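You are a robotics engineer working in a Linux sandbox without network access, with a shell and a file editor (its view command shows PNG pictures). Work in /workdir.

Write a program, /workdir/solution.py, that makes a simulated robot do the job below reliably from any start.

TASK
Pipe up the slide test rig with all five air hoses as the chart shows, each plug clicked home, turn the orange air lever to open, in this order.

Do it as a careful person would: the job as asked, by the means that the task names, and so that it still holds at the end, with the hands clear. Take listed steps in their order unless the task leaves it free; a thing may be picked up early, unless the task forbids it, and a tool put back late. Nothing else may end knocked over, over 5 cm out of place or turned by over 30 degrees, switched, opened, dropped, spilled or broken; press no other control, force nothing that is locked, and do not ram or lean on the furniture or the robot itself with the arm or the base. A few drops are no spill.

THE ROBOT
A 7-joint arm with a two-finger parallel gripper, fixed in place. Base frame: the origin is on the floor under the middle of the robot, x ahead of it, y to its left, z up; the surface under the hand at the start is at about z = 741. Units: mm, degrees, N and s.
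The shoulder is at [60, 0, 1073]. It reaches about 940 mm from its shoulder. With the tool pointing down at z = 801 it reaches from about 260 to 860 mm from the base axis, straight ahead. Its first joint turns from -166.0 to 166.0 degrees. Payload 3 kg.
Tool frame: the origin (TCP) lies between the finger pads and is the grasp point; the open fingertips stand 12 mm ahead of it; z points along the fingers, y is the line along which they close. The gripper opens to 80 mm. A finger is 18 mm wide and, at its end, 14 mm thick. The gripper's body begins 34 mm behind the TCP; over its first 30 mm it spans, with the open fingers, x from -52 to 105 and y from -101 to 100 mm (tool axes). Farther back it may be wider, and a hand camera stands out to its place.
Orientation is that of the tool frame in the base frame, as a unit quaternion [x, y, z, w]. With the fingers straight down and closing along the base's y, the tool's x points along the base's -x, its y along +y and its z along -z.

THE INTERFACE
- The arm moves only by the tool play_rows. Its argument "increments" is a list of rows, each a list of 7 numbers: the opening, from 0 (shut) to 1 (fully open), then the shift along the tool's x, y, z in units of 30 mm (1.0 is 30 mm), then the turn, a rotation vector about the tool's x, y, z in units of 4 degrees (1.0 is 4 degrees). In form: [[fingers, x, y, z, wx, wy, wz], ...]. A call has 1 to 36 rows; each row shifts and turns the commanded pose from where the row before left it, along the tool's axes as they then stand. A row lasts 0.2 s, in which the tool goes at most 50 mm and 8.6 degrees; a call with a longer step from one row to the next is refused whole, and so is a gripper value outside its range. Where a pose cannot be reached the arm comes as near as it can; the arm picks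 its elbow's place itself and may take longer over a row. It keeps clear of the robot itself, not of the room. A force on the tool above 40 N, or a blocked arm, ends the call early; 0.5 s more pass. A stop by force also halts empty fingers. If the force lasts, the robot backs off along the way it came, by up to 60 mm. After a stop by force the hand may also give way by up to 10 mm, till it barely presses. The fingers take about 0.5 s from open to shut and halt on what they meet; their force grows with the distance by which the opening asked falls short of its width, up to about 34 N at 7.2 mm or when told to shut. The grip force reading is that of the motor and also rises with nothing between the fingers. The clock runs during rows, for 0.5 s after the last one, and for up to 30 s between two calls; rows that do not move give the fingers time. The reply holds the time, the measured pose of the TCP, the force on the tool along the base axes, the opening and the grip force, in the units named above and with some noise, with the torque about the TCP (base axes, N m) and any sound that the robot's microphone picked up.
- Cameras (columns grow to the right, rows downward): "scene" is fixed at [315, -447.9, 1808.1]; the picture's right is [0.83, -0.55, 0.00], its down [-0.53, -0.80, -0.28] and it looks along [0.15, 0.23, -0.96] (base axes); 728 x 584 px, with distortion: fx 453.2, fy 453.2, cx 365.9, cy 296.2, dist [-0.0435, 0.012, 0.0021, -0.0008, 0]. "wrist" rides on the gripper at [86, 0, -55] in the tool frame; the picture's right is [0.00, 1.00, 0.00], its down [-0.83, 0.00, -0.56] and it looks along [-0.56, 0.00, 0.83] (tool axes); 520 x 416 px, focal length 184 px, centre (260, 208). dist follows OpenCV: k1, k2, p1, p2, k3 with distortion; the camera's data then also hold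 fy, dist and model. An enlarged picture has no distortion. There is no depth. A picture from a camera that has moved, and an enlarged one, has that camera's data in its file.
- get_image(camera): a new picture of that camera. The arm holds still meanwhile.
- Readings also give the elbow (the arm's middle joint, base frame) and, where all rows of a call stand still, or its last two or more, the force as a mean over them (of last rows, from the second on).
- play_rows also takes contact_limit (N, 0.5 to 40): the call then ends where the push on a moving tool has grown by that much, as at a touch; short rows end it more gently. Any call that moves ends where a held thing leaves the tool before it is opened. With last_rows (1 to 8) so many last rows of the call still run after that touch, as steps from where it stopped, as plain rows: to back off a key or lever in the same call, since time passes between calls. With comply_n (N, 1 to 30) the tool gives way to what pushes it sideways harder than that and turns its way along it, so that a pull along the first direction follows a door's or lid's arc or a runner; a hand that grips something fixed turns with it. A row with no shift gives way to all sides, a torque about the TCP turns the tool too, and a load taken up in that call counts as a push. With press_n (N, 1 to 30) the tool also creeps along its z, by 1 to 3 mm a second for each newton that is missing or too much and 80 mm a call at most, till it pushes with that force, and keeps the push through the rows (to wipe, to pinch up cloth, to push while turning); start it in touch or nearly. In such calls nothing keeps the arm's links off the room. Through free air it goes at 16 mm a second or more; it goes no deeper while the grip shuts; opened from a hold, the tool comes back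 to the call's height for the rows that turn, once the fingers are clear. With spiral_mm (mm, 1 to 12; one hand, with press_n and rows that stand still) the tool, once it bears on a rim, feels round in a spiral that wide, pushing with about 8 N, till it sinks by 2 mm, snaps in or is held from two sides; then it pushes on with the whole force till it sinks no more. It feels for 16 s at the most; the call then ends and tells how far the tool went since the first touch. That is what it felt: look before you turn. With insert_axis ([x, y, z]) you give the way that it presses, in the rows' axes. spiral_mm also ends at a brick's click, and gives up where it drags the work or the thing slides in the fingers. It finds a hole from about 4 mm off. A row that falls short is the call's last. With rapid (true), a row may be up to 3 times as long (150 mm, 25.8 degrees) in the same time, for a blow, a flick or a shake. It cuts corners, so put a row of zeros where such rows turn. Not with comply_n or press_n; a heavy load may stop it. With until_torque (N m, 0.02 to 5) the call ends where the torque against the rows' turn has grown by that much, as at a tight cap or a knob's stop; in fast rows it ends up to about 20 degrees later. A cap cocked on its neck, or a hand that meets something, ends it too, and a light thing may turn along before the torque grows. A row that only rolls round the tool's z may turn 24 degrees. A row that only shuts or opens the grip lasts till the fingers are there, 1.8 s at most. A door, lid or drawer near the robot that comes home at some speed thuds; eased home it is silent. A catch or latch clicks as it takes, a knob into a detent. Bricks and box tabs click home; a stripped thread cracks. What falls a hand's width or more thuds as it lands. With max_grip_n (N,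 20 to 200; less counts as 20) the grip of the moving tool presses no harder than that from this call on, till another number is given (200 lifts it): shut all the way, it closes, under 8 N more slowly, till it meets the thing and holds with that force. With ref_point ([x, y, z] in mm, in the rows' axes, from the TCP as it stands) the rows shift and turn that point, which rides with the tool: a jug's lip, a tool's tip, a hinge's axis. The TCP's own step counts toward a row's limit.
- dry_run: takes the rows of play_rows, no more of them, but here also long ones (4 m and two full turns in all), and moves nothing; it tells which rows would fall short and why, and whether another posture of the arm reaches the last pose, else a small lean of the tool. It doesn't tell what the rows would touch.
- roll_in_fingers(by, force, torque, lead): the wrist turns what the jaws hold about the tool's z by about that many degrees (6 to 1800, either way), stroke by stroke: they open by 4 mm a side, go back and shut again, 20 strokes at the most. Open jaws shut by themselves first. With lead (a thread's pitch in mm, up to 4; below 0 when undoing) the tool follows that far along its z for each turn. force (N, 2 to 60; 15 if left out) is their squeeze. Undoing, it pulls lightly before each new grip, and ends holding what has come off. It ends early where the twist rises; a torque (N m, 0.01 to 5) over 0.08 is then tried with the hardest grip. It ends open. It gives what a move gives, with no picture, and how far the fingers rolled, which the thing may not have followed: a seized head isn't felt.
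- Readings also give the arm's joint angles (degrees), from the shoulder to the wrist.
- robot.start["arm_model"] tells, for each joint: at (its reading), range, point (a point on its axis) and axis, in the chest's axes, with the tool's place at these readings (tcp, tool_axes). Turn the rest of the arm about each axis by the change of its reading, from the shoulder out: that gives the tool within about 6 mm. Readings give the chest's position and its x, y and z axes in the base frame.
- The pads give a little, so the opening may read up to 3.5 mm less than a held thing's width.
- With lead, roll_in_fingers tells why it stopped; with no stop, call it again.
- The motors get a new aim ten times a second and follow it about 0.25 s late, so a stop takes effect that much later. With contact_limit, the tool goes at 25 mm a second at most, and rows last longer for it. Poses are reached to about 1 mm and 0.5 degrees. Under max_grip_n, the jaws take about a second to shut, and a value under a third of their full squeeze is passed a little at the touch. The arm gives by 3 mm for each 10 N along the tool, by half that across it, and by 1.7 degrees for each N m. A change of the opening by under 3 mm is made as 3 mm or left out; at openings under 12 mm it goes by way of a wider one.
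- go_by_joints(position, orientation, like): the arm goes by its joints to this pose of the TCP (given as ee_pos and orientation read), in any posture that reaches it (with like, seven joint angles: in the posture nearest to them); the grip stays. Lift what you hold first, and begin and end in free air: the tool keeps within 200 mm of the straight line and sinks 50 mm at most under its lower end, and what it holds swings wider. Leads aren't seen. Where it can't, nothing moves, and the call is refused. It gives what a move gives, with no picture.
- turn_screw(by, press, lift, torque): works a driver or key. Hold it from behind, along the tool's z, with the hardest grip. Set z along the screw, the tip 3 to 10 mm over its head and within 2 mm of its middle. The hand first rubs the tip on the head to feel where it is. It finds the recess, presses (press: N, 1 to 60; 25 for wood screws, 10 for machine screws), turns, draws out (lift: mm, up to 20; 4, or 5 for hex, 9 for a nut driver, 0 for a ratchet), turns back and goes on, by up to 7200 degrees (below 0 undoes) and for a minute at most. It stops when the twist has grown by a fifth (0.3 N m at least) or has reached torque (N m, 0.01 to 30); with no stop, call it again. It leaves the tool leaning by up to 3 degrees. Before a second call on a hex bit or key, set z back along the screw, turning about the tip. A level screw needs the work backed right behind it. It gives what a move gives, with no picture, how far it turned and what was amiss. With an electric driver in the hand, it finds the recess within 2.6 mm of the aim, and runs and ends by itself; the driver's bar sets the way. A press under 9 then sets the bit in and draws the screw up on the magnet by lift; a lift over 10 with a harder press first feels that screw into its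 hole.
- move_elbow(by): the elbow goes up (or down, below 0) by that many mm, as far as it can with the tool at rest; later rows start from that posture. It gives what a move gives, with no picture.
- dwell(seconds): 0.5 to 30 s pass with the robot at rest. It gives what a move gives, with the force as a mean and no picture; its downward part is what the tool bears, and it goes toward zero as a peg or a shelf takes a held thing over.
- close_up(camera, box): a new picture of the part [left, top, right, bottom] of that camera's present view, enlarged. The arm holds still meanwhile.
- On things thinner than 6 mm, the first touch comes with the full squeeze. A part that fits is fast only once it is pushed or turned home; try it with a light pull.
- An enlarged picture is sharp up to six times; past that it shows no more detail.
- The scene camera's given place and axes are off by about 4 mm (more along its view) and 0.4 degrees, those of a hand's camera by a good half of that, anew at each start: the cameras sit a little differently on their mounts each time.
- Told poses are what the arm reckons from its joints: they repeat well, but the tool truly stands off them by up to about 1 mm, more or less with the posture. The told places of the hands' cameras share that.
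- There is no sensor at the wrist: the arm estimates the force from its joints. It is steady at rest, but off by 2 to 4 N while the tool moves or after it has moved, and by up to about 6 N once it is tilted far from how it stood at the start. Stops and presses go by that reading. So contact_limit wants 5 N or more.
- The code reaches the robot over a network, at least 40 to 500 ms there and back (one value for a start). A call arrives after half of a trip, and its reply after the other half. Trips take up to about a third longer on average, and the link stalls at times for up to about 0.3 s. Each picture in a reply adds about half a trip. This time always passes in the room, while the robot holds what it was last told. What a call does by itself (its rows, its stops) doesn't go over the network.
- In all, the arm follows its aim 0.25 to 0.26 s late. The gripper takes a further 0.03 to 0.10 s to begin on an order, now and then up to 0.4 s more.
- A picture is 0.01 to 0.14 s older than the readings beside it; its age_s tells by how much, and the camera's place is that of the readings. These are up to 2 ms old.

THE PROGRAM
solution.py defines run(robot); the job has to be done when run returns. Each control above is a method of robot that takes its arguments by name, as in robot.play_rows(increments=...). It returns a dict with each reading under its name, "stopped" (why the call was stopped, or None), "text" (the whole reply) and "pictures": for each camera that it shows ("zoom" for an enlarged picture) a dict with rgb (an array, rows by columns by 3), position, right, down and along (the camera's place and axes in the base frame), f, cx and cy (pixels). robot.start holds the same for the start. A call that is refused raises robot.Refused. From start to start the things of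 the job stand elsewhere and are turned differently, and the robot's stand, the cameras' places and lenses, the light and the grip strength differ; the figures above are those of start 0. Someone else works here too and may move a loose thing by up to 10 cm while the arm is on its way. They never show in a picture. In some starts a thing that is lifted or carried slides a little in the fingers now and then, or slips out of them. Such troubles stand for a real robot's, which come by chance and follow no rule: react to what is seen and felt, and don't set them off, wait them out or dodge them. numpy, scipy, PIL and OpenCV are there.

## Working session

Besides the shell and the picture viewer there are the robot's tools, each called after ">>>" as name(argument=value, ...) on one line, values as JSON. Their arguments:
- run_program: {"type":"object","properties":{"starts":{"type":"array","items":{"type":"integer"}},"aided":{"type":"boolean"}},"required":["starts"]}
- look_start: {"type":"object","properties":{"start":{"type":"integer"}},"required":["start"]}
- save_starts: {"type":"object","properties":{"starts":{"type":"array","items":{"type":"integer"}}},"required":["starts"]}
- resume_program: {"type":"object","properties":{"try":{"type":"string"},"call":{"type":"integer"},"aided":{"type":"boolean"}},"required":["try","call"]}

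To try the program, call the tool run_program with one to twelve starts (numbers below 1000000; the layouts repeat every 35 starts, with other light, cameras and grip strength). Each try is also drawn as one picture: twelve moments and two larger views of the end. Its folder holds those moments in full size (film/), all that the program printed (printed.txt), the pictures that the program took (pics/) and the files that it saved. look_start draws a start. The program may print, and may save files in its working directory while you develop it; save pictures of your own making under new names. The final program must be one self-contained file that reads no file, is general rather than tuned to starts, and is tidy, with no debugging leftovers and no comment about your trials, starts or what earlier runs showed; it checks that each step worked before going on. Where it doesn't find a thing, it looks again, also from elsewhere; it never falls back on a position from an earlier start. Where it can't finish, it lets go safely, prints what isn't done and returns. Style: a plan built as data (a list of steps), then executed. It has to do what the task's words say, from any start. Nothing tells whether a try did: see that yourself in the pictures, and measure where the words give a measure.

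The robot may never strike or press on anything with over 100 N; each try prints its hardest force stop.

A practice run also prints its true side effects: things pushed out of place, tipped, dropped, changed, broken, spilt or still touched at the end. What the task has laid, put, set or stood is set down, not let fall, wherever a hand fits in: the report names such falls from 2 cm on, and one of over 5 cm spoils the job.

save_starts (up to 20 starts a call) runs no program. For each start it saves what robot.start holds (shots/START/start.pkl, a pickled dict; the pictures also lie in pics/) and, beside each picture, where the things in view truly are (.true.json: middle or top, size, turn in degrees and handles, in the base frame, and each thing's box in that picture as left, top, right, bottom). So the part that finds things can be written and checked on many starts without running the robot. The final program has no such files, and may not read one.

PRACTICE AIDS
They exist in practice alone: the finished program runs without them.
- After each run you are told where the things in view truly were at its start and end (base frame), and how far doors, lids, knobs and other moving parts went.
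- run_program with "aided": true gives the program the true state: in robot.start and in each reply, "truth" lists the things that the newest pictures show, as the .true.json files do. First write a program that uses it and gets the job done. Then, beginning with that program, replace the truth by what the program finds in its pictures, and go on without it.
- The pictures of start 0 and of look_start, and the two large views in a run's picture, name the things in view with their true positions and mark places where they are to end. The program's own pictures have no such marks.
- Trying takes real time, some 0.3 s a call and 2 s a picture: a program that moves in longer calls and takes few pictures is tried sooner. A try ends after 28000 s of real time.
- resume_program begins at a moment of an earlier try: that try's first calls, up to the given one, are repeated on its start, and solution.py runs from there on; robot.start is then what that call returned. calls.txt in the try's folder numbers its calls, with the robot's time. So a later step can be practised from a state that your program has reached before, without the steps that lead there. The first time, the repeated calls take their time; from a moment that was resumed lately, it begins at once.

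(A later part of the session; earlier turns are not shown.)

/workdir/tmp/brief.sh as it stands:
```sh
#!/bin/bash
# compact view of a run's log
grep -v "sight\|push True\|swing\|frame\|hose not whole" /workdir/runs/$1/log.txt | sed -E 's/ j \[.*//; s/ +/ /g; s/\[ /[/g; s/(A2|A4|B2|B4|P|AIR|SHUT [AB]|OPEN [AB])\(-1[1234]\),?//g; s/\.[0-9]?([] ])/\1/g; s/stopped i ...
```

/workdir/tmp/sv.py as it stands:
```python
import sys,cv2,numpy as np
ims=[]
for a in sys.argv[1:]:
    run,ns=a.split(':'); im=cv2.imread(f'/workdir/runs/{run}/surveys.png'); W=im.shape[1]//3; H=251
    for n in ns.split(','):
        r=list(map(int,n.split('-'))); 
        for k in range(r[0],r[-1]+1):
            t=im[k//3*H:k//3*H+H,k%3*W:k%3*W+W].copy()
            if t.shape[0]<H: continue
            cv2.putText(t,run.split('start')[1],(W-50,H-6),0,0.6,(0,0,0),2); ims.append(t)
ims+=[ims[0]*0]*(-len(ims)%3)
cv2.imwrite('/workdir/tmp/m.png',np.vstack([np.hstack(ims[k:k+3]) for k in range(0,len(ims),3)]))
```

>>> run_program(starts=[1,31,10,20,25,26,30,0,2,3,4,5], aided=true)

```text
start 1: the program ran to its end; ended at 412 s after 246 calls; force stops 3, the hardest at 40 N; side effects: none; picture: runs/017_start1/film.png
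truly, at the start (base frame, mm): red air hose middle [369.0, -241.0, 744.0]; red hose plug middle [351.0, -418.0, 748.0], turned -179.0 degrees; red hose plug middle [395.0, -416.0, 748.0], turned -179.0 degrees; yellow air hose middle [396.0, -42.0, 744.0]; yellow hose plug middle [432.0, -171.0, 748.0], turned -170.0 degrees; yellow hose plug middle [448.0, -169.0, 748.0], turned -162.0 degrees; blue air hose middle [488.0, 151.0, 744.0]; blue hose plug middle [501.0, 48.0, 748.0], turned -161.0 degrees; blue hose plug middle [542.0, 62.0, 748.0], turned -161.0 degrees; yellow air hose middle [468.0, -459.0, 744.0]; yellow hose plug middle [413.0, -333.0, 748.0], turned 13.0 degrees; yellow hose plug middle [454.0, -323.0, 748.0], turned 10.0 degrees; blue air hose middle [522.0, -488.0, 747.0]; blue hose plug middle [534.0, -387.0, 748.0], turned -17.0 degrees; blue hose plug middle [577.0, -399.0, 746.0], turned -23.0 degrees; orange air lever middle [636.0, 54.0, 836.0], turned to 0.0 degrees (shut 0.0, open 90.0)
truly, at the end (base frame, mm): red air hose middle [484.0, -58.0, 764.0]; red hose plug middle [596.0, -260.0, 783.0], turned -90.0 degrees; red hose plug middle [597.0, 90.0, 782.0], turned -90.0 degrees; yellow air hose middle [479.0, -97.0, 757.0]; yellow hose plug middle [596.0, -225.0, 782.0], turned -90.0 degrees; yellow hose plug middle [597.0, -10.0, 782.0], turned -90.0 degrees; blue air hose middle [518.0, -105.0, 773.0]; blue hose plug middle [596.0, -190.0, 783.0], turned -90.0 degrees; blue hose plug middle [597.0, -90.0, 783.0], turned -90.0 degrees; yellow air hose middle [513.0, -400.0, 756.0]; yellow hose plug middle [597.0, -295.0, 782.0], turned -89.0 degrees; yellow hose plug middle [597.0, -510.0, 782.0], turned -90.0 degrees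; blue air hose middle [573.0, -336.0, 792.0]; blue hose plug middle [596.0, -330.0, 783.0], turned 87.0 degrees; blue hose plug middle [597.0, -430.0, 782.0], turned -90.0 degrees; orange air lever middle [600.0, 90.0, 836.0], turned to 90.0 degrees (shut 0.0, open 90.0)
truly, parts that move: orange air lever turns from 0 (shut) to 90 (open) degrees: 0 at the start, 0 to 90 on the way, 90 at the end
PAIRS OK [412s c246] !! done | surveys 16 tugs 5 setbacks 0 pops 0 lay 0

start 31: the program ran to its end; ended at 1081 s after 587 calls; force stops 2, the hardest at 40 N; side effects: none; picture: runs/017_start31/film.png
truly, at the start (base frame, mm): red air hose middle [392.0, 322.0, 744.0]; red hose plug middle [506.0, 185.0, 748.0], turned -133.0 degrees; red hose plug middle [536.0, 217.0, 748.0], turned -133.0 degrees; yellow air hose middle [400.0, 521.0, 744.0]; yellow hose plug middle [392.0, 384.0, 748.0], turned -174.0 degrees; yellow hose plug middle [436.0, 388.0, 748.0], turned -174.0 degrees; blue air hose middle [502.0, 457.0, 745.0]; blue hose plug middle [521.0, 355.0, 748.0], turned -158.0 degrees; blue hose plug middle [562.0, 372.0, 748.0], turned -158.0 degrees; yellow air hose middle [685.0, 181.0, 745.0]; yellow hose plug middle [626.0, 306.0, 748.0], turned 22.0 degrees; yellow hose plug middle [668.0, 317.0, 748.0], turned 16.0 degrees; blue air hose middle [691.0, 102.0, 745.0]; blue hose plug middle [603.0, 162.0, 748.0], turned 44.0 degrees; blue hose plug middle [625.0, 169.0, 749.0], turned 63.0 degrees; orange air lever middle [483.0, 629.0, 836.0], turned to 0.0 degrees (shut 0.0, open 90.0)
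truly, at the end (base frame, mm): red air hose middle [391.0, 322.0, 744.0]; red hose plug middle [502.0, 184.0, 749.0], turned -136.0 degrees; red hose plug middle [536.0, 217.0, 749.0], turned -133.0 degrees; yellow air hose middle [508.0, 412.0, 752.0]; yellow hose plug middle [651.0, 404.0, 781.0], turned 135.0 degrees; yellow hose plug middle [557.0, 442.0, 749.0], turned -107.0 degrees; blue air hose middle [467.0, 497.0, 775.0]; blue hose plug middle [391.0, 483.0, 754.0], turned 30.0 degrees; blue hose plug middle [556.0, 499.0, 782.0], turned -45.0 degrees; yellow air hose middle [422.0, 486.0, 754.0]; yellow hose plug middle [499.0, 556.0, 781.0], turned 137.0 degrees; yellow hose plug middle [497.0, 385.0, 749.0], turned -116.0 degrees; blue air hose middle [718.0, 270.0, 764.0]; blue hose plug middle [797.0, 259.0, 782.0], turned 135.0 degrees; blue hose plug middle [726.0, 330.0, 782.0], turned 135.0 degrees; orange air lever middle [483.0, 629.0, 836.0], turned to 0.0 degrees (shut 0.0, open 90.0)
truly, parts that move: orange air lever turns from 0 (shut) to 90 (open) degrees: 0 at the start, 0 to 0 on the way, 0 at the end
PAIRS [('blue', '?', 'SHUT A'), ('blue', 'B2', 'SHUT B'), ('red', '?', '?'), ('yellow', '?', 'A4'), ('yellow', '?', 'OPEN A')] [1081s c587] !! Stopped: the blue hose could not be plugged into A2 and SHUT A. Not done: connect blue A2 SHUT A; connect red P AIR; check_hoses; open | surveys 55 tugs 39 setbacks 22 pops 5 lay 2

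start 10: the program ran to its end; ended at 477 s after 259 calls; force stops 0; side effects: none; picture: runs/017_start10/film.png
truly, at the start (base frame, mm): red air hose middle [364.0, -172.0, 744.0]; red hose plug middle [390.0, -348.0, 748.0], turned -164.0 degrees; red hose plug middle [433.0, -336.0, 748.0], turned -164.0 degrees; yellow air hose middle [422.0, -34.0, 744.0]; yellow hose plug middle [450.0, -169.0, 748.0], turned -159.0 degrees; yellow hose plug middle [491.0, -153.0, 748.0], turned -159.0 degrees; blue air hose middle [572.0, 79.0, 744.0]; blue hose plug middle [516.0, 1.0, 748.0], turned 142.0 degrees; blue hose plug middle [550.0, -26.0, 748.0], turned 142.0 degrees; yellow air hose middle [455.0, -364.0, 747.0]; yellow hose plug middle [475.0, -244.0, 748.0], turned 7.0 degrees; yellow hose plug middle [518.0, -239.0, 748.0], turned 7.0 degrees; blue air hose middle [576.0, -406.0, 744.0]; blue hose plug middle [525.0, -325.0, 748.0], turned 33.0 degrees; blue hose plug middle [561.0, -302.0, 748.0], turned 33.0 degrees; orange air lever middle [636.0, 104.0, 836.0], turned to 0.0 degrees (shut 0.0, open 90.0)
truly, at the end (base frame, mm): red air hose middle [418.0, -152.0, 746.0]; red hose plug middle [441.0, -336.0, 749.0], turned -139.0 degrees; red hose plug middle [483.0, -185.0, 749.0], turned 80.0 degrees; yellow air hose middle [560.0, -121.0, 768.0]; yellow hose plug middle [597.0, -175.0, 782.0], turned -90.0 degrees; yellow hose plug middle [594.0, -126.0, 747.0], turned 174.0 degrees; blue air hose middle [572.0, 78.0, 744.0]; blue hose plug middle [517.0, 0.0, 749.0], turned 145.0 degrees; blue hose plug middle [556.0, -30.0, 749.0], turned 149.0 degrees; yellow air hose middle [495.0, -341.0, 770.0]; yellow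 hose plug middle [595.0, -245.0, 782.0], turned -90.0 degrees; yellow hose plug middle [596.0, -460.0, 783.0], turned -90.0 degrees; blue air hose middle [576.0, -406.0, 744.0]; blue hose plug middle [525.0, -325.0, 748.0], turned 31.0 degrees; blue hose plug middle [561.0, -302.0, 748.0], turned 33.0 degrees; orange air lever middle [636.0, 104.0, 836.0], turned to 0.0 degrees (shut 0.0, open 90.0)
truly, parts that move: orange air lever turns from 0 (shut) to 90 (open) degrees: 0 at the start, 0 to 0 on the way, 0 at the end
PAIRS [('blue', '?', '?'), ('blue', '?', '?'), ('red', '?', '?'), ('yellow', '?', 'A4'), ('yellow', 'B4', 'OPEN B')] [476s c259] !! Stopped: the yellow hose could not be plugged into A4 and OPEN A. Not done: connect yellow A4 OPEN A; connect blue B2 SHUT B; connect b | surveys 30 tugs 23 setbacks 20 pops 0 lay 0

start 20: the program ran to its end; ended at 411 s after 234 calls; force stops 0; side effects: none; picture: runs/017_start20/film.png
truly, at the start (base frame, mm): red air hose middle [400.0, 278.0, 744.0]; red hose plug middle [520.0, 147.0, 748.0], turned -130.0 degrees; red hose plug middle [549.0, 181.0, 748.0], turned -130.0 degrees; yellow air hose middle [483.0, 347.0, 744.0]; yellow hose plug middle [578.0, 264.0, 748.0], turned -141.0 degrees; yellow hose plug middle [612.0, 292.0, 748.0], turned -141.0 degrees; blue air hose middle [421.0, 535.0, 744.0]; blue hose plug middle [445.0, 443.0, 748.0], turned -168.0 degrees; blue hose plug middle [488.0, 452.0, 748.0], turned -168.0 degrees; yellow air hose middle [726.0, 48.0, 744.0]; yellow hose plug middle [606.0, 115.0, 748.0], turned 52.0 degrees; yellow hose plug middle [633.0, 150.0, 748.0], turned 52.0 degrees; blue air hose middle [811.0, 95.0, 744.0]; blue hose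 plug middle [713.0, 127.0, 748.0], turned 60.0 degrees; blue hose plug middle [735.0, 165.0, 748.0], turned 60.0 degrees; orange air lever middle [483.0, 558.0, 836.0], turned to 0.0 degrees (shut 0.0, open 90.0)
truly, at the end (base frame, mm): red air hose middle [461.0, 376.0, 764.0]; red hose plug middle [676.0, 309.0, 783.0], turned -45.0 degrees; red hose plug middle [429.0, 556.0, 782.0], turned -45.0 degrees; yellow air hose middle [474.0, 351.0, 758.0]; yellow hose plug middle [652.0, 333.0, 782.0], turned -45.0 degrees; yellow hose plug middle [500.0, 485.0, 782.0], turned -45.0 degrees; blue air hose middle [568.0, 329.0, 772.0]; blue hose plug middle [627.0, 358.0, 782.0], turned 140.0 degrees; blue hose plug middle [556.0, 429.0, 782.0], turned -44.0 degrees; yellow air hose middle [700.0, 129.0, 758.0]; yellow hose plug middle [701.0, 284.0, 782.0], turned -45.0 degrees; yellow hose plug middle [853.0, 132.0, 782.0], turned -46.0 degrees; blue air hose middle [717.0, 146.0, 760.0]; blue hose plug middle [726.0, 259.0, 782.0], turned -45.0 degrees; blue hose plug middle [797.0, 189.0, 782.0], turned -45.0 degrees; orange air lever middle [431.0, 558.0, 836.0], turned to 90.0 degrees (shut 0.0, open 90.0)
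truly, parts that move: orange air lever turns from 0 (shut) to 90 (open) degrees: 0 at the start, 0 to 90 on the way, 90 at the end
PAIRS OK [410s c234] !! done | surveys 16 tugs 3 setbacks 1 pops 0 lay 1

start 25: the program ran to its end; ended at 563 s after 333 calls; force stops 0; side effects: none; picture: runs/017_start25/film.png
truly, at the start (base frame, mm): red air hose middle [424.0, 277.0, 744.0]; red hose plug middle [520.0, 127.0, 748.0], turned -140.0 degrees; red hose plug middle [554.0, 156.0, 748.0], turned -140.0 degrees; yellow air hose middle [420.0, 549.0, 744.0]; yellow hose plug middle [451.0, 415.0, 748.0], turned -158.0 degrees; yellow hose plug middle [491.0, 431.0, 748.0], turned -158.0 degrees; blue air hose middle [350.0, 655.0, 745.0]; blue hose plug middle [368.0, 539.0, 748.0], turned -159.0 degrees; blue hose plug middle [406.0, 588.0, 748.0], turned -174.0 degrees; yellow air hose middle [692.0, 210.0, 744.0]; yellow hose plug middle [555.0, 227.0, 748.0], turned 74.0 degrees; yellow hose plug middle [567.0, 269.0, 748.0], turned 75.0 degrees; blue air hose middle [698.0, 271.0, 745.0]; blue hose plug middle [599.0, 301.0, 748.0], turned 61.0 degrees; blue hose plug middle [621.0, 339.0, 748.0], turned 61.0 degrees; orange air lever middle [447.0, 664.0, 836.0], turned to 0.0 degrees (shut 0.0, open 90.0)
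truly, at the end (base frame, mm): red air hose middle [416.0, 437.0, 754.0]; red hose plug middle [641.0, 415.0, 783.0], turned -45.0 degrees; red hose plug middle [393.0, 662.0, 781.0], turned -46.0 degrees; yellow air hose middle [530.0, 484.0, 779.0]; yellow hose plug middle [617.0, 439.0, 782.0], turned -43.0 degrees; yellow hose plug middle [464.0, 591.0, 783.0], turned 136.0 degrees; blue air hose middle [519.0, 440.0, 770.0]; blue hose plug middle [592.0, 464.0, 782.0], turned 135.0 degrees; blue hose plug middle [521.0, 535.0, 782.0], turned -44.0 degrees; yellow air hose middle [721.0, 237.0, 760.0]; yellow hose plug middle [666.0, 390.0, 782.0], turned -45.0 degrees; yellow hose plug middle [818.0, 238.0, 782.0], turned -45.0 degrees; blue air hose middle [676.0, 296.0, 782.0]; blue hose plug middle [761.0, 295.0, 782.0], turned 136.0 degrees; blue hose plug middle [691.0, 365.0, 782.0], turned -45.0 degrees; orange air lever middle [396.0, 664.0, 836.0], turned to 90.0 degrees (shut 0.0, open 90.0)
truly, parts that move: orange air lever turns from 0 (shut) to 90 (open) degrees: 0 at the start, 0 to 90 on the way, 90 at the end
PAIRS OK [563s c333] !! done | surveys 24 tugs 10 setbacks 1 pops 1 lay 1

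start 26: the program ran to its end; ended at 263 s after 166 calls; force stops 0; side effects: none; picture: runs/017_start26/film.png
truly, at the start (base frame, mm): red air hose middle [449.0, 122.0, 669.0]; red hose plug middle [573.0, 74.0, 748.0], turned -95.0 degrees; red hose plug middle [581.0, 117.0, 749.0], turned -91.0 degrees; yellow air hose middle [440.0, 521.0, 745.0]; yellow hose plug middle [462.0, 385.0, 748.0], turned -160.0 degrees; yellow hose plug middle [502.0, 399.0, 748.0], turned -162.0 degrees; blue air hose middle [403.0, 543.0, 746.0]; blue hose plug middle [467.0, 459.0, 749.0], turned -135.0 degrees; blue hose plug middle [493.0, 498.0, 749.0], turned -137.0 degrees; yellow air hose middle [657.0, 228.0, 744.0]; yellow hose plug middle [554.0, 319.0, 748.0], turned 39.0 degrees; yellow hose plug middle [588.0, 347.0, 748.0], turned 39.0 degrees; blue air hose middle [802.0, 205.0, 744.0]; blue hose plug middle [707.0, 229.0, 748.0], turned 73.0 degrees; blue hose plug middle [720.0, 271.0, 748.0], turned 73.0 degrees; orange air lever middle [483.0, 629.0, 836.0], turned to 0.0 degrees (shut 0.0, open 90.0)
truly, at the end (base frame, mm): red air hose middle [449.0, 122.0, 669.0]; red hose plug middle [573.0, 74.0, 748.0], turned -95.0 degrees; red hose plug middle [581.0, 117.0, 749.0], turned -91.0 degrees; yellow air hose middle [492.0, 459.0, 758.0]; yellow hose plug middle [652.0, 404.0, 783.0], turned -44.0 degrees; yellow hose plug middle [500.0, 556.0, 782.0], turned -45.0 degrees; blue air hose middle [395.0, 530.0, 747.0]; blue hose plug middle [466.0, 457.0, 749.0], turned -122.0 degrees; blue hose plug middle [493.0, 491.0, 749.0], turned -117.0 degrees; yellow air hose middle [723.0, 190.0, 770.0]; yellow hose plug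 middle [701.0, 355.0, 782.0], turned -45.0 degrees; yellow hose plug middle [853.0, 202.0, 783.0], turned -44.0 degrees; blue air hose middle [778.0, 205.0, 759.0]; blue hose plug middle [797.0, 259.0, 782.0], turned -44.0 degrees; blue hose plug middle [718.0, 278.0, 749.0], turned 61.0 degrees; orange air lever middle [483.0, 629.0, 836.0], turned to 0.0 degrees (shut 0.0, open 90.0)
truly, parts that move: orange air lever turns from 0 (shut) to 90 (open) degrees: 0 at the start, 0 to 0 on the way, 0 at the end
PAIRS [('blue', '?', '?'), ('blue', '?', 'SHUT B'), ('red', '?', '?'), ('yellow', 'A4', 'OPEN A'), ('yellow', 'B4', 'OPEN B')] [263s c166] !! Stopped: the blue hose could not be plugged into B2 and SHUT B. Not done: connect blue B2 SHUT B; connect blue A2 SHUT A; connect red P | surveys 28 tugs 22 setbacks 22 pops 0 lay 0

start 30: the program ran to its end; ended at 391 s after 235 calls; force stops 0; side effects: none; picture: runs/017_start30/film.png
truly, at the start (base frame, mm): red air hose middle [385.0, 108.0, 743.0]; red hose plug middle [511.0, -17.0, 747.0], turned -127.0 degrees; red hose plug middle [539.0, 19.0, 748.0], turned -127.0 degrees; yellow air hose middle [325.0, 432.0, 745.0]; yellow hose plug middle [372.0, 304.0, 748.0], turned -152.0 degrees; yellow hose plug middle [410.0, 323.0, 748.0], turned -153.0 degrees; blue air hose middle [312.0, 511.0, 745.0]; blue hose plug middle [365.0, 423.0, 749.0], turned -134.0 degrees; blue hose plug middle [398.0, 453.0, 748.0], turned -136.0 degrees; yellow air hose middle [613.0, 168.0, 744.0]; yellow hose plug middle [548.0, 258.0, 748.0], turned 65.0 degrees; yellow hose plug middle [567.0, 298.0, 748.0], turned 65.0 degrees; blue air hose middle [755.0, 99.0, 744.0]; blue hose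 plug middle [654.0, 117.0, 748.0], turned 68.0 degrees; blue hose plug middle [670.0, 158.0, 748.0], turned 68.0 degrees; orange air lever middle [412.0, 558.0, 836.0], turned to 0.0 degrees (shut 0.0, open 90.0)
truly, at the end (base frame, mm): red air hose middle [394.0, 319.0, 755.0]; red hose plug middle [606.0, 309.0, 782.0], turned -45.0 degrees; red hose plug middle [358.0, 556.0, 782.0], turned -44.0 degrees; yellow air hose middle [405.0, 372.0, 756.0]; yellow hose plug middle [581.0, 334.0, 782.0], turned -46.0 degrees; yellow hose plug middle [429.0, 485.0, 782.0], turned -45.0 degrees; blue air hose middle [451.0, 328.0, 766.0]; blue hose plug middle [556.0, 358.0, 783.0], turned -45.0 degrees; blue hose plug middle [485.0, 429.0, 783.0], turned -43.0 degrees; yellow air hose middle [644.0, 122.0, 761.0]; yellow hose plug middle [782.0, 132.0, 782.0], turned -45.0 degrees; yellow hose plug middle [630.0, 284.0, 782.0], turned -45.0 degrees; blue air hose middle [642.0, 146.0, 770.0]; blue hose plug middle [655.0, 259.0, 782.0], turned -45.0 degrees; blue hose plug middle [726.0, 188.0, 783.0], turned 130.0 degrees; orange air lever middle [360.0, 558.0, 836.0], turned to 90.0 degrees (shut 0.0, open 90.0)
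truly, parts that move: orange air lever turns from 0 (shut) to 90 (open) degrees: 0 at the start, 0 to 90 on the way, 90 at the end
PAIRS OK [391s c235] !! done | surveys 17 tugs 6 setbacks 2 pops 0 lay 0

start 0: the program ran to its end; ended at 316 s after 198 calls; force stops 0; side effects: none; picture: runs/017_start0/film.png
truly, at the start (base frame, mm): red air hose middle [273.0, -316.0, 725.0]; red hose plug middle [312.0, -485.0, 748.0], turned -155.0 degrees; red hose plug middle [354.0, -469.0, 748.0], turned -159.0 degrees; yellow air hose middle [383.0, 83.0, 744.0]; yellow hose plug middle [415.0, -51.0, 748.0], turned -157.0 degrees; yellow hose plug middle [455.0, -35.0, 748.0], turned -157.0 degrees; blue air hose middle [548.0, 109.0, 744.0]; blue hose plug middle [505.0, 14.0, 748.0], turned 167.0 degrees; blue hose plug middle [548.0, 5.0, 748.0], turned 167.0 degrees; yellow air hose middle [477.0, -522.0, 745.0]; yellow hose plug middle [434.0, -391.0, 748.0], turned 9.0 degrees; yellow hose plug middle [477.0, -384.0, 748.0], turned 9.0 degrees; blue air hose middle [523.0, -586.0, 745.0]; blue hose plug middle [486.0, -490.0, 748.0], turned 8.0 degrees; blue hose plug middle [529.0, -484.0, 748.0], turned 8.0 degrees; orange air lever middle [636.0, 4.0, 836.0], turned to 0.0 degrees (shut 0.0, open 90.0)
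truly, at the end (base frame, mm): red air hose middle [448.0, -151.0, 755.0]; red hose plug middle [596.0, -310.0, 783.0], turned -89.0 degrees; red hose plug middle [597.0, 40.0, 782.0], turned -91.0 degrees; yellow air hose middle [473.0, -170.0, 758.0]; yellow hose plug middle [596.0, -275.0, 782.0], turned -89.0 degrees; yellow hose plug middle [597.0, -60.0, 782.0], turned -89.0 degrees; blue air hose middle [502.0, -175.0, 764.0]; blue hose plug middle [596.0, -240.0, 783.0], turned -91.0 degrees; blue hose plug middle [597.0, -140.0, 782.0], turned -90.0 degrees; yellow air hose middle [487.0, -455.0, 760.0]; yellow hose plug middle [597.0, -345.0, 782.0], turned -90.0 degrees; yellow hose plug middle [596.0, -560.0, 783.0], turned -90.0 degrees; blue air hose middle [504.0, -444.0, 761.0]; blue hose plug middle [597.0, -380.0, 782.0], turned -90.0 degrees; blue hose plug middle [596.0, -480.0, 783.0], turned -90.0 degrees; orange air lever middle [600.0, 40.0, 836.0], turned to 90.0 degrees (shut 0.0, open 90.0)
truly, parts that move: orange air lever turns from 0 (shut) to 90 (open) degrees: 0 at the start, 0 to 90 on the way, 90 at the end
PAIRS OK [316s c198] !! done | surveys 13 tugs 0 setbacks 1 pops 0 lay 1

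start 2: the program ran to its end; ended at 578 s after 331 calls; force stops 2, the hardest at 44 N; side effects: none; picture: runs/017_start2/film.png
truly, at the start (base frame, mm): red air hose middle [481.0, 242.0, 744.0]; red hose plug middle [576.0, 114.0, 748.0], turned -164.0 degrees; red hose plug middle [619.0, 126.0, 748.0], turned -164.0 degrees; yellow air hose middle [393.0, 408.0, 744.0]; yellow hose plug middle [520.0, 356.0, 748.0], turned -103.0 degrees; yellow hose plug middle [530.0, 398.0, 748.0], turned -103.0 degrees; blue air hose middle [351.0, 551.0, 745.0]; blue hose plug middle [431.0, 485.0, 748.0], turned -117.0 degrees; blue hose plug middle [451.0, 524.0, 748.0], turned -117.0 degrees; yellow air hose middle [649.0, 202.0, 744.0]; yellow hose plug middle [577.0, 322.0, 748.0], turned 14.0 degrees; yellow hose plug middle [619.0, 332.0, 748.0], turned 14.0 degrees; blue air hose middle [760.0, 202.0, 745.0]; blue hose plug middle [663.0, 238.0, 748.0], turned 57.0 degrees; blue hose plug middle [687.0, 275.0, 748.0], turned 57.0 degrees; orange air lever middle [447.0, 664.0, 836.0], turned to 0.0 degrees (shut 0.0, open 90.0)
truly, at the end (base frame, mm): red air hose middle [427.0, 429.0, 752.0]; red hose plug middle [641.0, 415.0, 782.0], turned -45.0 degrees; red hose plug middle [394.0, 662.0, 782.0], turned -45.0 degrees; yellow air hose middle [451.0, 432.0, 754.0]; yellow hose plug middle [616.0, 440.0, 782.0], turned -45.0 degrees; yellow hose plug middle [464.0, 592.0, 781.0], turned -46.0 degrees; blue air hose middle [482.0, 437.0, 763.0]; blue hose plug middle [592.0, 464.0, 782.0], turned -45.0 degrees; blue hose plug middle [521.0, 535.0, 782.0], turned -45.0 degrees; yellow air hose middle [731.0, 267.0, 758.0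]; yellow hose plug middle [666.0, 390.0, 783.0], turned -46.0 degrees; yellow hose plug middle [818.0, 238.0, 783.0], turned -45.0 degrees; blue air hose middle [661.0, 261.0, 764.0]; blue hose plug middle [691.0, 365.0, 782.0], turned -45.0 degrees; blue hose plug middle [761.0, 295.0, 782.0], turned -46.0 degrees; orange air lever middle [396.0, 664.0, 836.0], turned to 90.0 degrees (shut 0.0, open 90.0)
truly, parts that move: orange air lever turns from 0 (shut) to 90 (open) degrees: 0 at the start, 0 to 90 on the way, 90 at the end
PAIRS OK [578s c331] !! done | surveys 26 tugs 11 setbacks 5 pops 1 lay 2

start 3: the program ran to its end; ended at 403 s after 221 calls; force stops 0; side effects: none; picture: runs/017_start3/film.png
truly, at the start (base frame, mm): red air hose middle [294.0, 281.0, 744.0]; red hose plug middle [383.0, 151.0, 748.0], turned -167.0 degrees; red hose plug middle [426.0, 160.0, 748.0], turned -167.0 degrees; yellow air hose middle [252.0, 409.0, 744.0]; yellow hose plug middle [368.0, 334.0, 748.0], turned -114.0 degrees; yellow hose plug middle [385.0, 374.0, 748.0], turned -114.0 degrees; blue air hose middle [239.0, 594.0, 744.0]; blue hose plug middle [299.0, 509.0, 748.0], turned -133.0 degrees; blue hose plug middle [328.0, 541.0, 748.0], turned -132.0 degrees; yellow air hose middle [548.0, 123.0, 744.0]; yellow hose plug middle [457.0, 227.0, 748.0], turned 32.0 degrees; yellow hose plug middle [495.0, 250.0, 748.0], turned 32.0 degrees; blue air hose middle [669.0, 73.0, 745.0]; blue hose plug middle [626.0, 166.0, 748.0], turned 12.0 degrees; blue hose plug middle [668.0, 176.0, 748.0], turned 12.0 degrees; orange air lever middle [377.0, 594.0, 836.0], turned to 0.0 degrees (shut 0.0, open 90.0)
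truly, at the end (base frame, mm): red air hose middle [345.0, 365.0, 754.0]; red hose plug middle [570.0, 344.0, 782.0], turned -45.0 degrees; red hose plug middle [323.0, 592.0, 782.0], turned -45.0 degrees; yellow air hose middle [381.0, 361.0, 756.0]; yellow hose plug middle [546.0, 369.0, 782.0], turned -45.0 degrees; yellow hose plug middle [394.0, 521.0, 782.0], turned -45.0 degrees; blue air hose middle [410.0, 372.0, 763.0]; blue hose plug middle [521.0, 394.0, 782.0], turned -45.0 degrees; blue hose plug middle [450.0, 464.0, 783.0], turned -43.0 degrees; yellow air hose middle [593.0, 173.0, 760.0]; yellow hose plug middle [595.0, 319.0, 782.0], turned -45.0 degrees; yellow hose plug middle [747.0, 167.0, 782.0], turned -45.0 degrees; blue air hose middle [583.0, 205.0, 766.0]; blue hose plug middle [620.0, 295.0, 782.0], turned -46.0 degrees; blue hose plug middle [691.0, 224.0, 782.0], turned -45.0 degrees; orange air lever middle [325.0, 594.0, 836.0], turned to 90.0 degrees (shut 0.0, open 90.0)
truly, parts that move: orange air lever turns from 0 (shut) to 90 (open) degrees: 0 at the start, 0 to 90 on the way, 90 at the end
PAIRS OK [403s c221] !! done | surveys 15 tugs 1 setbacks 1 pops 0 lay 2

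start 4: the program ran to its end; ended at 701 s after 425 calls; force stops 4, the hardest at 40 N; side effects: none; picture: runs/017_start4/film.png
truly, at the start (base frame, mm): red air hose middle [385.0, 340.0, 744.0]; red hose plug middle [481.0, 190.0, 748.0], turned -140.0 degrees; red hose plug middle [515.0, 218.0, 748.0], turned -140.0 degrees; yellow air hose middle [245.0, 461.0, 745.0]; yellow hose plug middle [327.0, 351.0, 748.0], turned -134.0 degrees; yellow hose plug middle [357.0, 382.0, 748.0], turned -134.0 degrees; blue air hose middle [415.0, 428.0, 745.0]; blue hose plug middle [499.0, 368.0, 748.0], turned -114.0 degrees; blue hose plug middle [516.0, 408.0, 748.0], turned -114.0 degrees; yellow air hose middle [643.0, 220.0, 745.0]; yellow hose plug middle [549.0, 317.0, 748.0], turned 36.0 degrees; yellow hose plug middle [584.0, 342.0, 748.0], turned 36.0 degrees; blue air hose middle [723.0, 105.0, 744.0]; blue hose plug middle [647.0, 175.0, 748.0], turned 35.0 degrees; blue hose plug middle [682.0, 200.0, 748.0], turned 35.0 degrees; orange air lever middle [447.0, 594.0, 836.0], turned to 0.0 degrees (shut 0.0, open 90.0)
truly, at the end (base frame, mm): red air hose middle [433.0, 419.0, 774.0]; red hose plug middle [641.0, 344.0, 782.0], turned -45.0 degrees; red hose plug middle [394.0, 592.0, 782.0], turned -45.0 degrees; yellow air hose middle [453.0, 410.0, 771.0]; yellow hose plug middle [616.0, 369.0, 782.0], turned -45.0 degrees; yellow hose plug middle [464.0, 521.0, 782.0], turned -45.0 degrees; blue air hose middle [484.0, 364.0, 763.0]; blue hose plug middle [592.0, 393.0, 783.0], turned -45.0 degrees; blue hose plug middle [521.0, 464.0, 782.0], turned -45.0 degrees; yellow air hose middle [676.0, 162.0, 754.0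]; yellow hose plug middle [666.0, 319.0, 782.0], turned -45.0 degrees; yellow hose plug middle [818.0, 167.0, 782.0], turned -45.0 degrees; blue air hose middle [677.0, 208.0, 771.0]; blue hose plug middle [761.0, 224.0, 782.0], turned 135.0 degrees; blue hose plug middle [691.0, 295.0, 783.0], turned 134.0 degrees; orange air lever middle [396.0, 594.0, 836.0], turned to 90.0 degrees (shut 0.0, open 90.0)
truly, parts that move: orange air lever turns from 0 (shut) to 90 (open) degrees: 0 at the start, 0 to 90 on the way, 90 at the end
PAIRS OK [701s c425] !! done | surveys 34 tugs 20 setbacks 6 pops 0 lay 0

start 5: the program ran to its end; ended at 626 s after 358 calls; force stops 0; side effects: none; picture: runs/017_start5/film.png
truly, at the start (base frame, mm): red air hose middle [424.0, 277.0, 745.0]; red hose plug middle [496.0, 112.0, 748.0], turned -144.0 degrees; red hose plug middle [531.0, 139.0, 748.0], turned -145.0 degrees; yellow air hose middle [404.0, 404.0, 746.0]; yellow hose plug middle [496.0, 299.0, 748.0], turned -126.0 degrees; yellow hose plug middle [520.0, 333.0, 748.0], turned -126.0 degrees; blue air hose middle [330.0, 534.0, 744.0]; blue hose plug middle [399.0, 456.0, 748.0], turned -127.0 degrees; blue hose plug middle [425.0, 491.0, 748.0], turned -127.0 degrees; yellow air hose middle [764.0, 89.0, 748.0]; yellow hose plug middle [640.0, 141.0, 748.0], turned 60.0 degrees; yellow hose plug middle [662.0, 179.0, 748.0], turned 60.0 degrees; blue air hose middle [788.0, 38.0, 745.0]; blue hose plug middle [733.0, 125.0, 748.0], turned 19.0 degrees; blue hose plug middle [774.0, 140.0, 748.0], turned 19.0 degrees; orange air lever middle [483.0, 558.0, 836.0], turned to 0.0 degrees (shut 0.0, open 90.0)
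truly, at the end (base frame, mm): red air hose middle [453.0, 376.0, 758.0]; red hose plug middle [676.0, 309.0, 783.0], turned -45.0 degrees; red hose plug middle [429.0, 556.0, 782.0], turned 123.0 degrees; yellow air hose middle [478.0, 348.0, 755.0]; yellow hose plug middle [652.0, 333.0, 781.0], turned -45.0 degrees; yellow hose plug middle [500.0, 485.0, 782.0], turned -45.0 degrees; blue air hose middle [542.0, 344.0, 769.0]; blue hose plug middle [556.0, 429.0, 782.0], turned -32.0 degrees; blue hose plug middle [627.0, 358.0, 783.0], turned -54.0 degrees; yellow air hose middle [703.0, 115.0, 765.0]; yellow hose plug middle [701.0, 284.0, 782.0], turned -45.0 degrees; yellow hose plug middle [854.0, 131.0, 782.0], turned -43.0 degrees; blue air hose middle [714.0, 143.0, 764.0]; blue hose plug middle [726.0, 259.0, 782.0], turned -45.0 degrees; blue hose plug middle [797.0, 188.0, 783.0], turned -42.0 degrees; orange air lever middle [431.0, 558.0, 836.0], turned to 90.0 degrees (shut 0.0, open 90.0)
truly, parts that move: orange air lever turns from 0 (shut) to 90 (open) degrees: 0 at the start, 0 to 90 on the way, 90 at the end
PAIRS OK [625s c358] !! done | surveys 28 tugs 12 setbacks 5 pops 2 lay 2
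```

```bash
cd /workdir; tmp/brief.sh 017_start26 | head -40; echo; tmp/brief.sh 017_start10 | head -60; python3 tmp/sv.py 017_start26:3-5 017_start10:0-8
```

```text
[24s c15] survey 0 b:(-58 214 -93),(-103 205 -89),(-97 -128 117),(-58 -108 115) y:(-160 156 -115),(-121 138 -115),(-98 38 83),(-141 43 85) r:(-266 -11
[24s c15] PLUG yellow OPEN B [-97 38 83] cost 1 [-98 33 757 53 12 ] False
[36s c21] took cost 1 [-98 35 757 54 12 ] open 33 dz -0 w 11.7
[51s c30] survey 1 b:(-57 215 -91),(-103 206 -90),(-97 -128 117),(-58 -108 116) y:(-160 157 -114),(-121 138 -115),(-147 44 78) r:(-266 -118 -46),(-303
[51s c30] PLUG yellow B4 [-147 43 78 ] cost 0 [-148 37 757 78 12 ] False
[62s c36] took cost 0 [-148 37 757 76 12 ] open 21 dz 0 w 11.6
[76s c45] survey 2 b:(-57 214 -92),(-103 205 -89),(-58 -108 115),(-97 -128 117) y:(-159 156 -115),(-121 138 -115) r:(-266 -118 -46),(-302 -143 -50)
[76s c45] PLUG yellow OPEN A [-120 138 -115] cost 0 [-118 143 757 -100 12 ] False
[88s c51] took cost 0 [-119 142 757 -101 12 ] open 26 dz -0 w 11.7
[103s c60] survey 3 b:(-62 212 -79),(-112 206 -92),(-97 -128 117),(-58 -108 116) y:(-160 157 -117) r:(-266 -118 -46),(-303 -142 -51)
[103s c60] PLUG yellow A4 [-159 157 -116] cost 0 [-157 162 757 -101 12 ] False
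[115s c66] took cost 0 [-158 160 757 -102 12 ] open 26 dz 0 w 11.6
[130s c75] survey 4 b:(-105 205 -76),(-62 211 -73),(-97 -128 117),(-58 -108 116) y: r:(-266 -118 -46),(-302 -142 -50)
[130s c75] PLUG blue B2 [-96 -127 117] cost 4 [-92 -135 757 -47 12 ] True
[142s c81] took cost 4 [-93 -135 757 -47 12 ] open 26 dz 0 w 11.7
[142s c81] set down [-145 -82 757 165 12 ]
[151s c83] play_rows  6:  changed by as much as was aske [] F [1.5, 0.9, 0]
[158s c87] survey 5 b:(-137 -95 -44),(-105 205 -77),(-63 210 -74),(-55 -106 117) y: r:(-266 -118 -46),(-302 -143 -49)
[158s c87] PLUG blue SHUT B [-137 -94 -44] cost 0 [-142 -89 757 -44 12 ] False
[168s c93] took cost 0 [-142 -88 757 -46 12 ] open 21 dz -0 w 11.7
[181s c102] survey 6 b:(-105 205 -76),(-62 211 -73),(-55 -101 103) y: r:(-266 -118 -45),(-302 -142 -50)
[181s c102] TUG blue
[181s c102] !! B2 - SHUT B: the blue hose offers no hold
[184s c105] survey 7 b:(-106 205 -77),(-63 211 -73),(-55 -102 103) y: r:(-266 -118 -46),(-302 -142 -50)
[184s c105] TUG blue
[184s c105] !! B2 - SHUT B: the blue hose offers no hold
[192s c109] survey 8 b:(-106 205 -75),(-63 210 -73),(-55 -101 103) y: r:(-302 -142 -49),(-266 -118 -46)
[192s c109] TUG blue
[192s c109] !! B2 - SHUT B: the blue hose offers no hold
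[196s c112] survey 9 b:(-63 211 -71),(-105 205 -77),(-55 -102 103) y: r:(-266 -118 -46),(-302 -143 -50)
[196s c112] TUG blue
[196s c112] !! B2 - SHUT B: the blue hose offers no hold
[199s c115] survey 10 b:(-106 205 -75),(-63 210 -71),(-55 -102 103) y: r:(-266 -118 -47),(-303 -142 -51)
[199s c115] TUG blue
[199s c115] !! B2 - SHUT B: the blue hose offers no hold
[203s c118] survey 11 b:(-105 205 -76),(-63 210 -71),(-55 -102 103) y: r:(-266 -118 -46),(-302 -143 -50)
[203s c118] TUG blue
[203s c118] !! B2 - SHUT B: the blue hose offers no hold
[206s c121] survey 12 b:(-63 211 -73),(-106 205 -77),(-55 -102 103) y: r:(-266 -118 -46),(-302 -142 -50)
[206s c121] TUG blue

[26s c16] survey 0 b:(-84 -115 122),(-92 213 -129),(-58 186 -126),(-47 -92 122) y:(-134 -34 96),(-90 -29 95),(-118 59 -67),(-159 43 -70) r:(-219 -137 
[26s c16] PLUG yellow B4 [-133 -34 95] cost 0 [-133 -41 757 95 12 ] False
[40s c22] took cost 0 [-133 -40 757 96 12 ] open 21 dz -0 w 11.6
[55s c31] survey 1 b:(-84 -115 123),(-92 213 -128),(-58 186 -127),(-47 -92 122) y:(-118 59 -68),(-159 43 -69) r:(-217 -136 -74),(-176 -125 -75)
[55s c31] TUG yellow
[66s c37] took cost 0 [-137 -64 754 16 0 ] open 17 dz -0 w 0.0
[66s c37] !! B4 - OPEN B: the jaws are not cleanly on the yellow hose
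[72s c42] survey 2 b:(-92 213 -129),(-84 -115 122),(-58 186 -128),(-47 -92 121) y:(-159 43 -68),(-118 59 -68) r:(-217 -136 -74),(-176 -125 -74)
[72s c42] TUG yellow
[84s c48] took cost 0 [-157 -72 754 25 0 ] open 17 dz 0 w 3.0
[84s c48] set down [-111 -74 760 38 0 ]
[92s c54] survey 3 b:(-84 -115 123),(-92 213 -129),(-58 186 -126),(-47 -92 122) y:(-97 -25 73),(-118 59 -68),(-159 43 -68) r:(-211 -134 -70),(-178 -12
[92s c54] TUG yellow
[105s c60] took cost 0 [-149 -74 754 13 0 ] open 17 dz 0 w 0.0
[105s c60] !! B4 - OPEN B: the jaws are not cleanly on the yellow hose
[111s c65] survey 4 b:(-84 -115 124),(-92 213 -128),(-58 186 -127),(-48 -91 123) y:(-97 -24 82),(-118 59 -69),(-159 43 -68) r:(-211 -134 -71),(-178 -1
[111s c65] TUG yellow
[126s c71] took cost 13 [-190 -82 754 131 0 ] open 37 dz -0 w 3.2
[126s c71] set down [-90 83 760 4 0 ]
[141s c78] survey 5 b:(-83 -115 121),(-92 213 -128),(-58 186 -128),(-47 -92 122) y:(-156 44 -73),(-83 -39 -19) r:(-134 89 170),(-168 -105 -41)
[141s c78] PLUG yellow OPEN B [-82 -38 -18] cost 0 [-92 -35 757 -18 12 ] False
[153s c84] took cost 1 [-90 -37 757 11 12 ] open 33 dz -0 w 11.6
[169s c94] survey 6 b:(-83 -115 122),(-92 213 -129),(-58 186 -128),(-47 -92 122) y:(-164 32 -77),(-118 58 -67) r:(-123 26 -163)
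[169s c94] PLUG yellow A4 [-163 32 -77] cost 0 [-165 38 756 -77 9 ] False
[181s c100] took cost 0 [-166 37 756 -76 9 ] open 21 dz -0 w 11.6
[196s c109] survey 7 b:(-84 -115 121),(-92 213 -129),(-58 186 -127),(-48 -92 122) y:(-118 58 -60) r:(-123 26 -163)
[196s c109] TUG yellow
[208s c115] took cost 0 [-197 202 754 21 0 ] open 17 dz 0 w 2.8
[208s c115] set down [-93 241 760 -18 0 ]
[213s c117] play_rows  4:  changed by as much as was aske [] F [-0.4, 0.7, 0]
[217s c121] survey 8 b:(-92 213 -128),(-84 -115 122),(-58 186 -127),(-47 -91 122) y:(-116 81 -107) r:(-123 26 -162)
[217s c121] TUG yellow
[229s c127] took cost 2 [-92 135 756 21 14 ] open 37 dz 1 w 1.6
[229s c127] set down [-146 39 760 130 0 ]
[237s c129] play_rows  6:  changed by as much as was aske [] F [-0.7, 0.3, 3]
[248s c134] survey 9 b:(-84 -115 122),(-92 213 -129),(-57 185 -122),(-47 -91 122) y: r:(-123 19 164)
[248s c134] TUG yellow
[259s c140] took cost 0 [-195 160 754 49 0 ] open 17 dz 0 w 2.8
[259s c140] set down [-137 207 760 25 0 ]
[268s c146] survey 10 b:(-84 -115 122),(-57 185 -121),(-48 -91 123),(-93 213 -132) y:(-117 103 121) r:(-123 20 -184)
[268s c146] TUG yellow
[281s c152] took cost 1 [-84 155 754 19 0 ] open 37 dz -0 w 2.2
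[281s c152] set down [-117 -41 760 -95 0 ]
[294s c158] survey 11 b:(-84 -115 122),(-91 212 -126),(-47 -92 121),(-53 182 -120) y:(-110 61 5) r:(-123 20 171)
[294s c158] TUG yellow
[306s c163] play_rows  6:  changed by as much as was aske [] F [-0.3, 1.6, 3]
[306s c163] !! A4 - OPEN A: a finger came down on something
[311s c167] survey 12 b:(-83 -115 122),(-91 211 -125),(-47 -92 122),(-52 182 -120) y:(-110 59 3) r:(-123 20 -188)
[311s c167] TUG yellow
[323s c172] play_rows  6:  changed by as much as was aske [] F [-1.0, 0.9, 2]
[324s c173] took cost 13 [-149 39 754 -97 0 ] open 26 dz 3 w 2.6
[324s c173] set down [-91 -56 760 15 0 ]
[332s c175] play_rows  6:  changed by as much as was aske [] F [0.0, 2.2, 1]
[336s c179] survey 13 b:(-84 -115 121),(-91 211 -125),(-52 181 -120),(-48 -92 122) y: r:(-124 23 -152)
[336s c179] TUG yellow
[336s c179] !! A4 - OPEN A: the yellow hose offers no hold
[339s c182] survey 14 b:(-84 -115 122),(-91 211 -125),(-53 181 -120),(-47 -92 122) y:B4(-15), r:(-124 23 -154)
[339s c182] TUG yellow
[345s c184] !! A4 - OPEN A: there is no room for the jaws
[348s c187] survey 15 b:(-84 -115 121),(-91 211 -126),(-52 181 -121),(-48 -91 122) y: r:(-125 25 -190)
```

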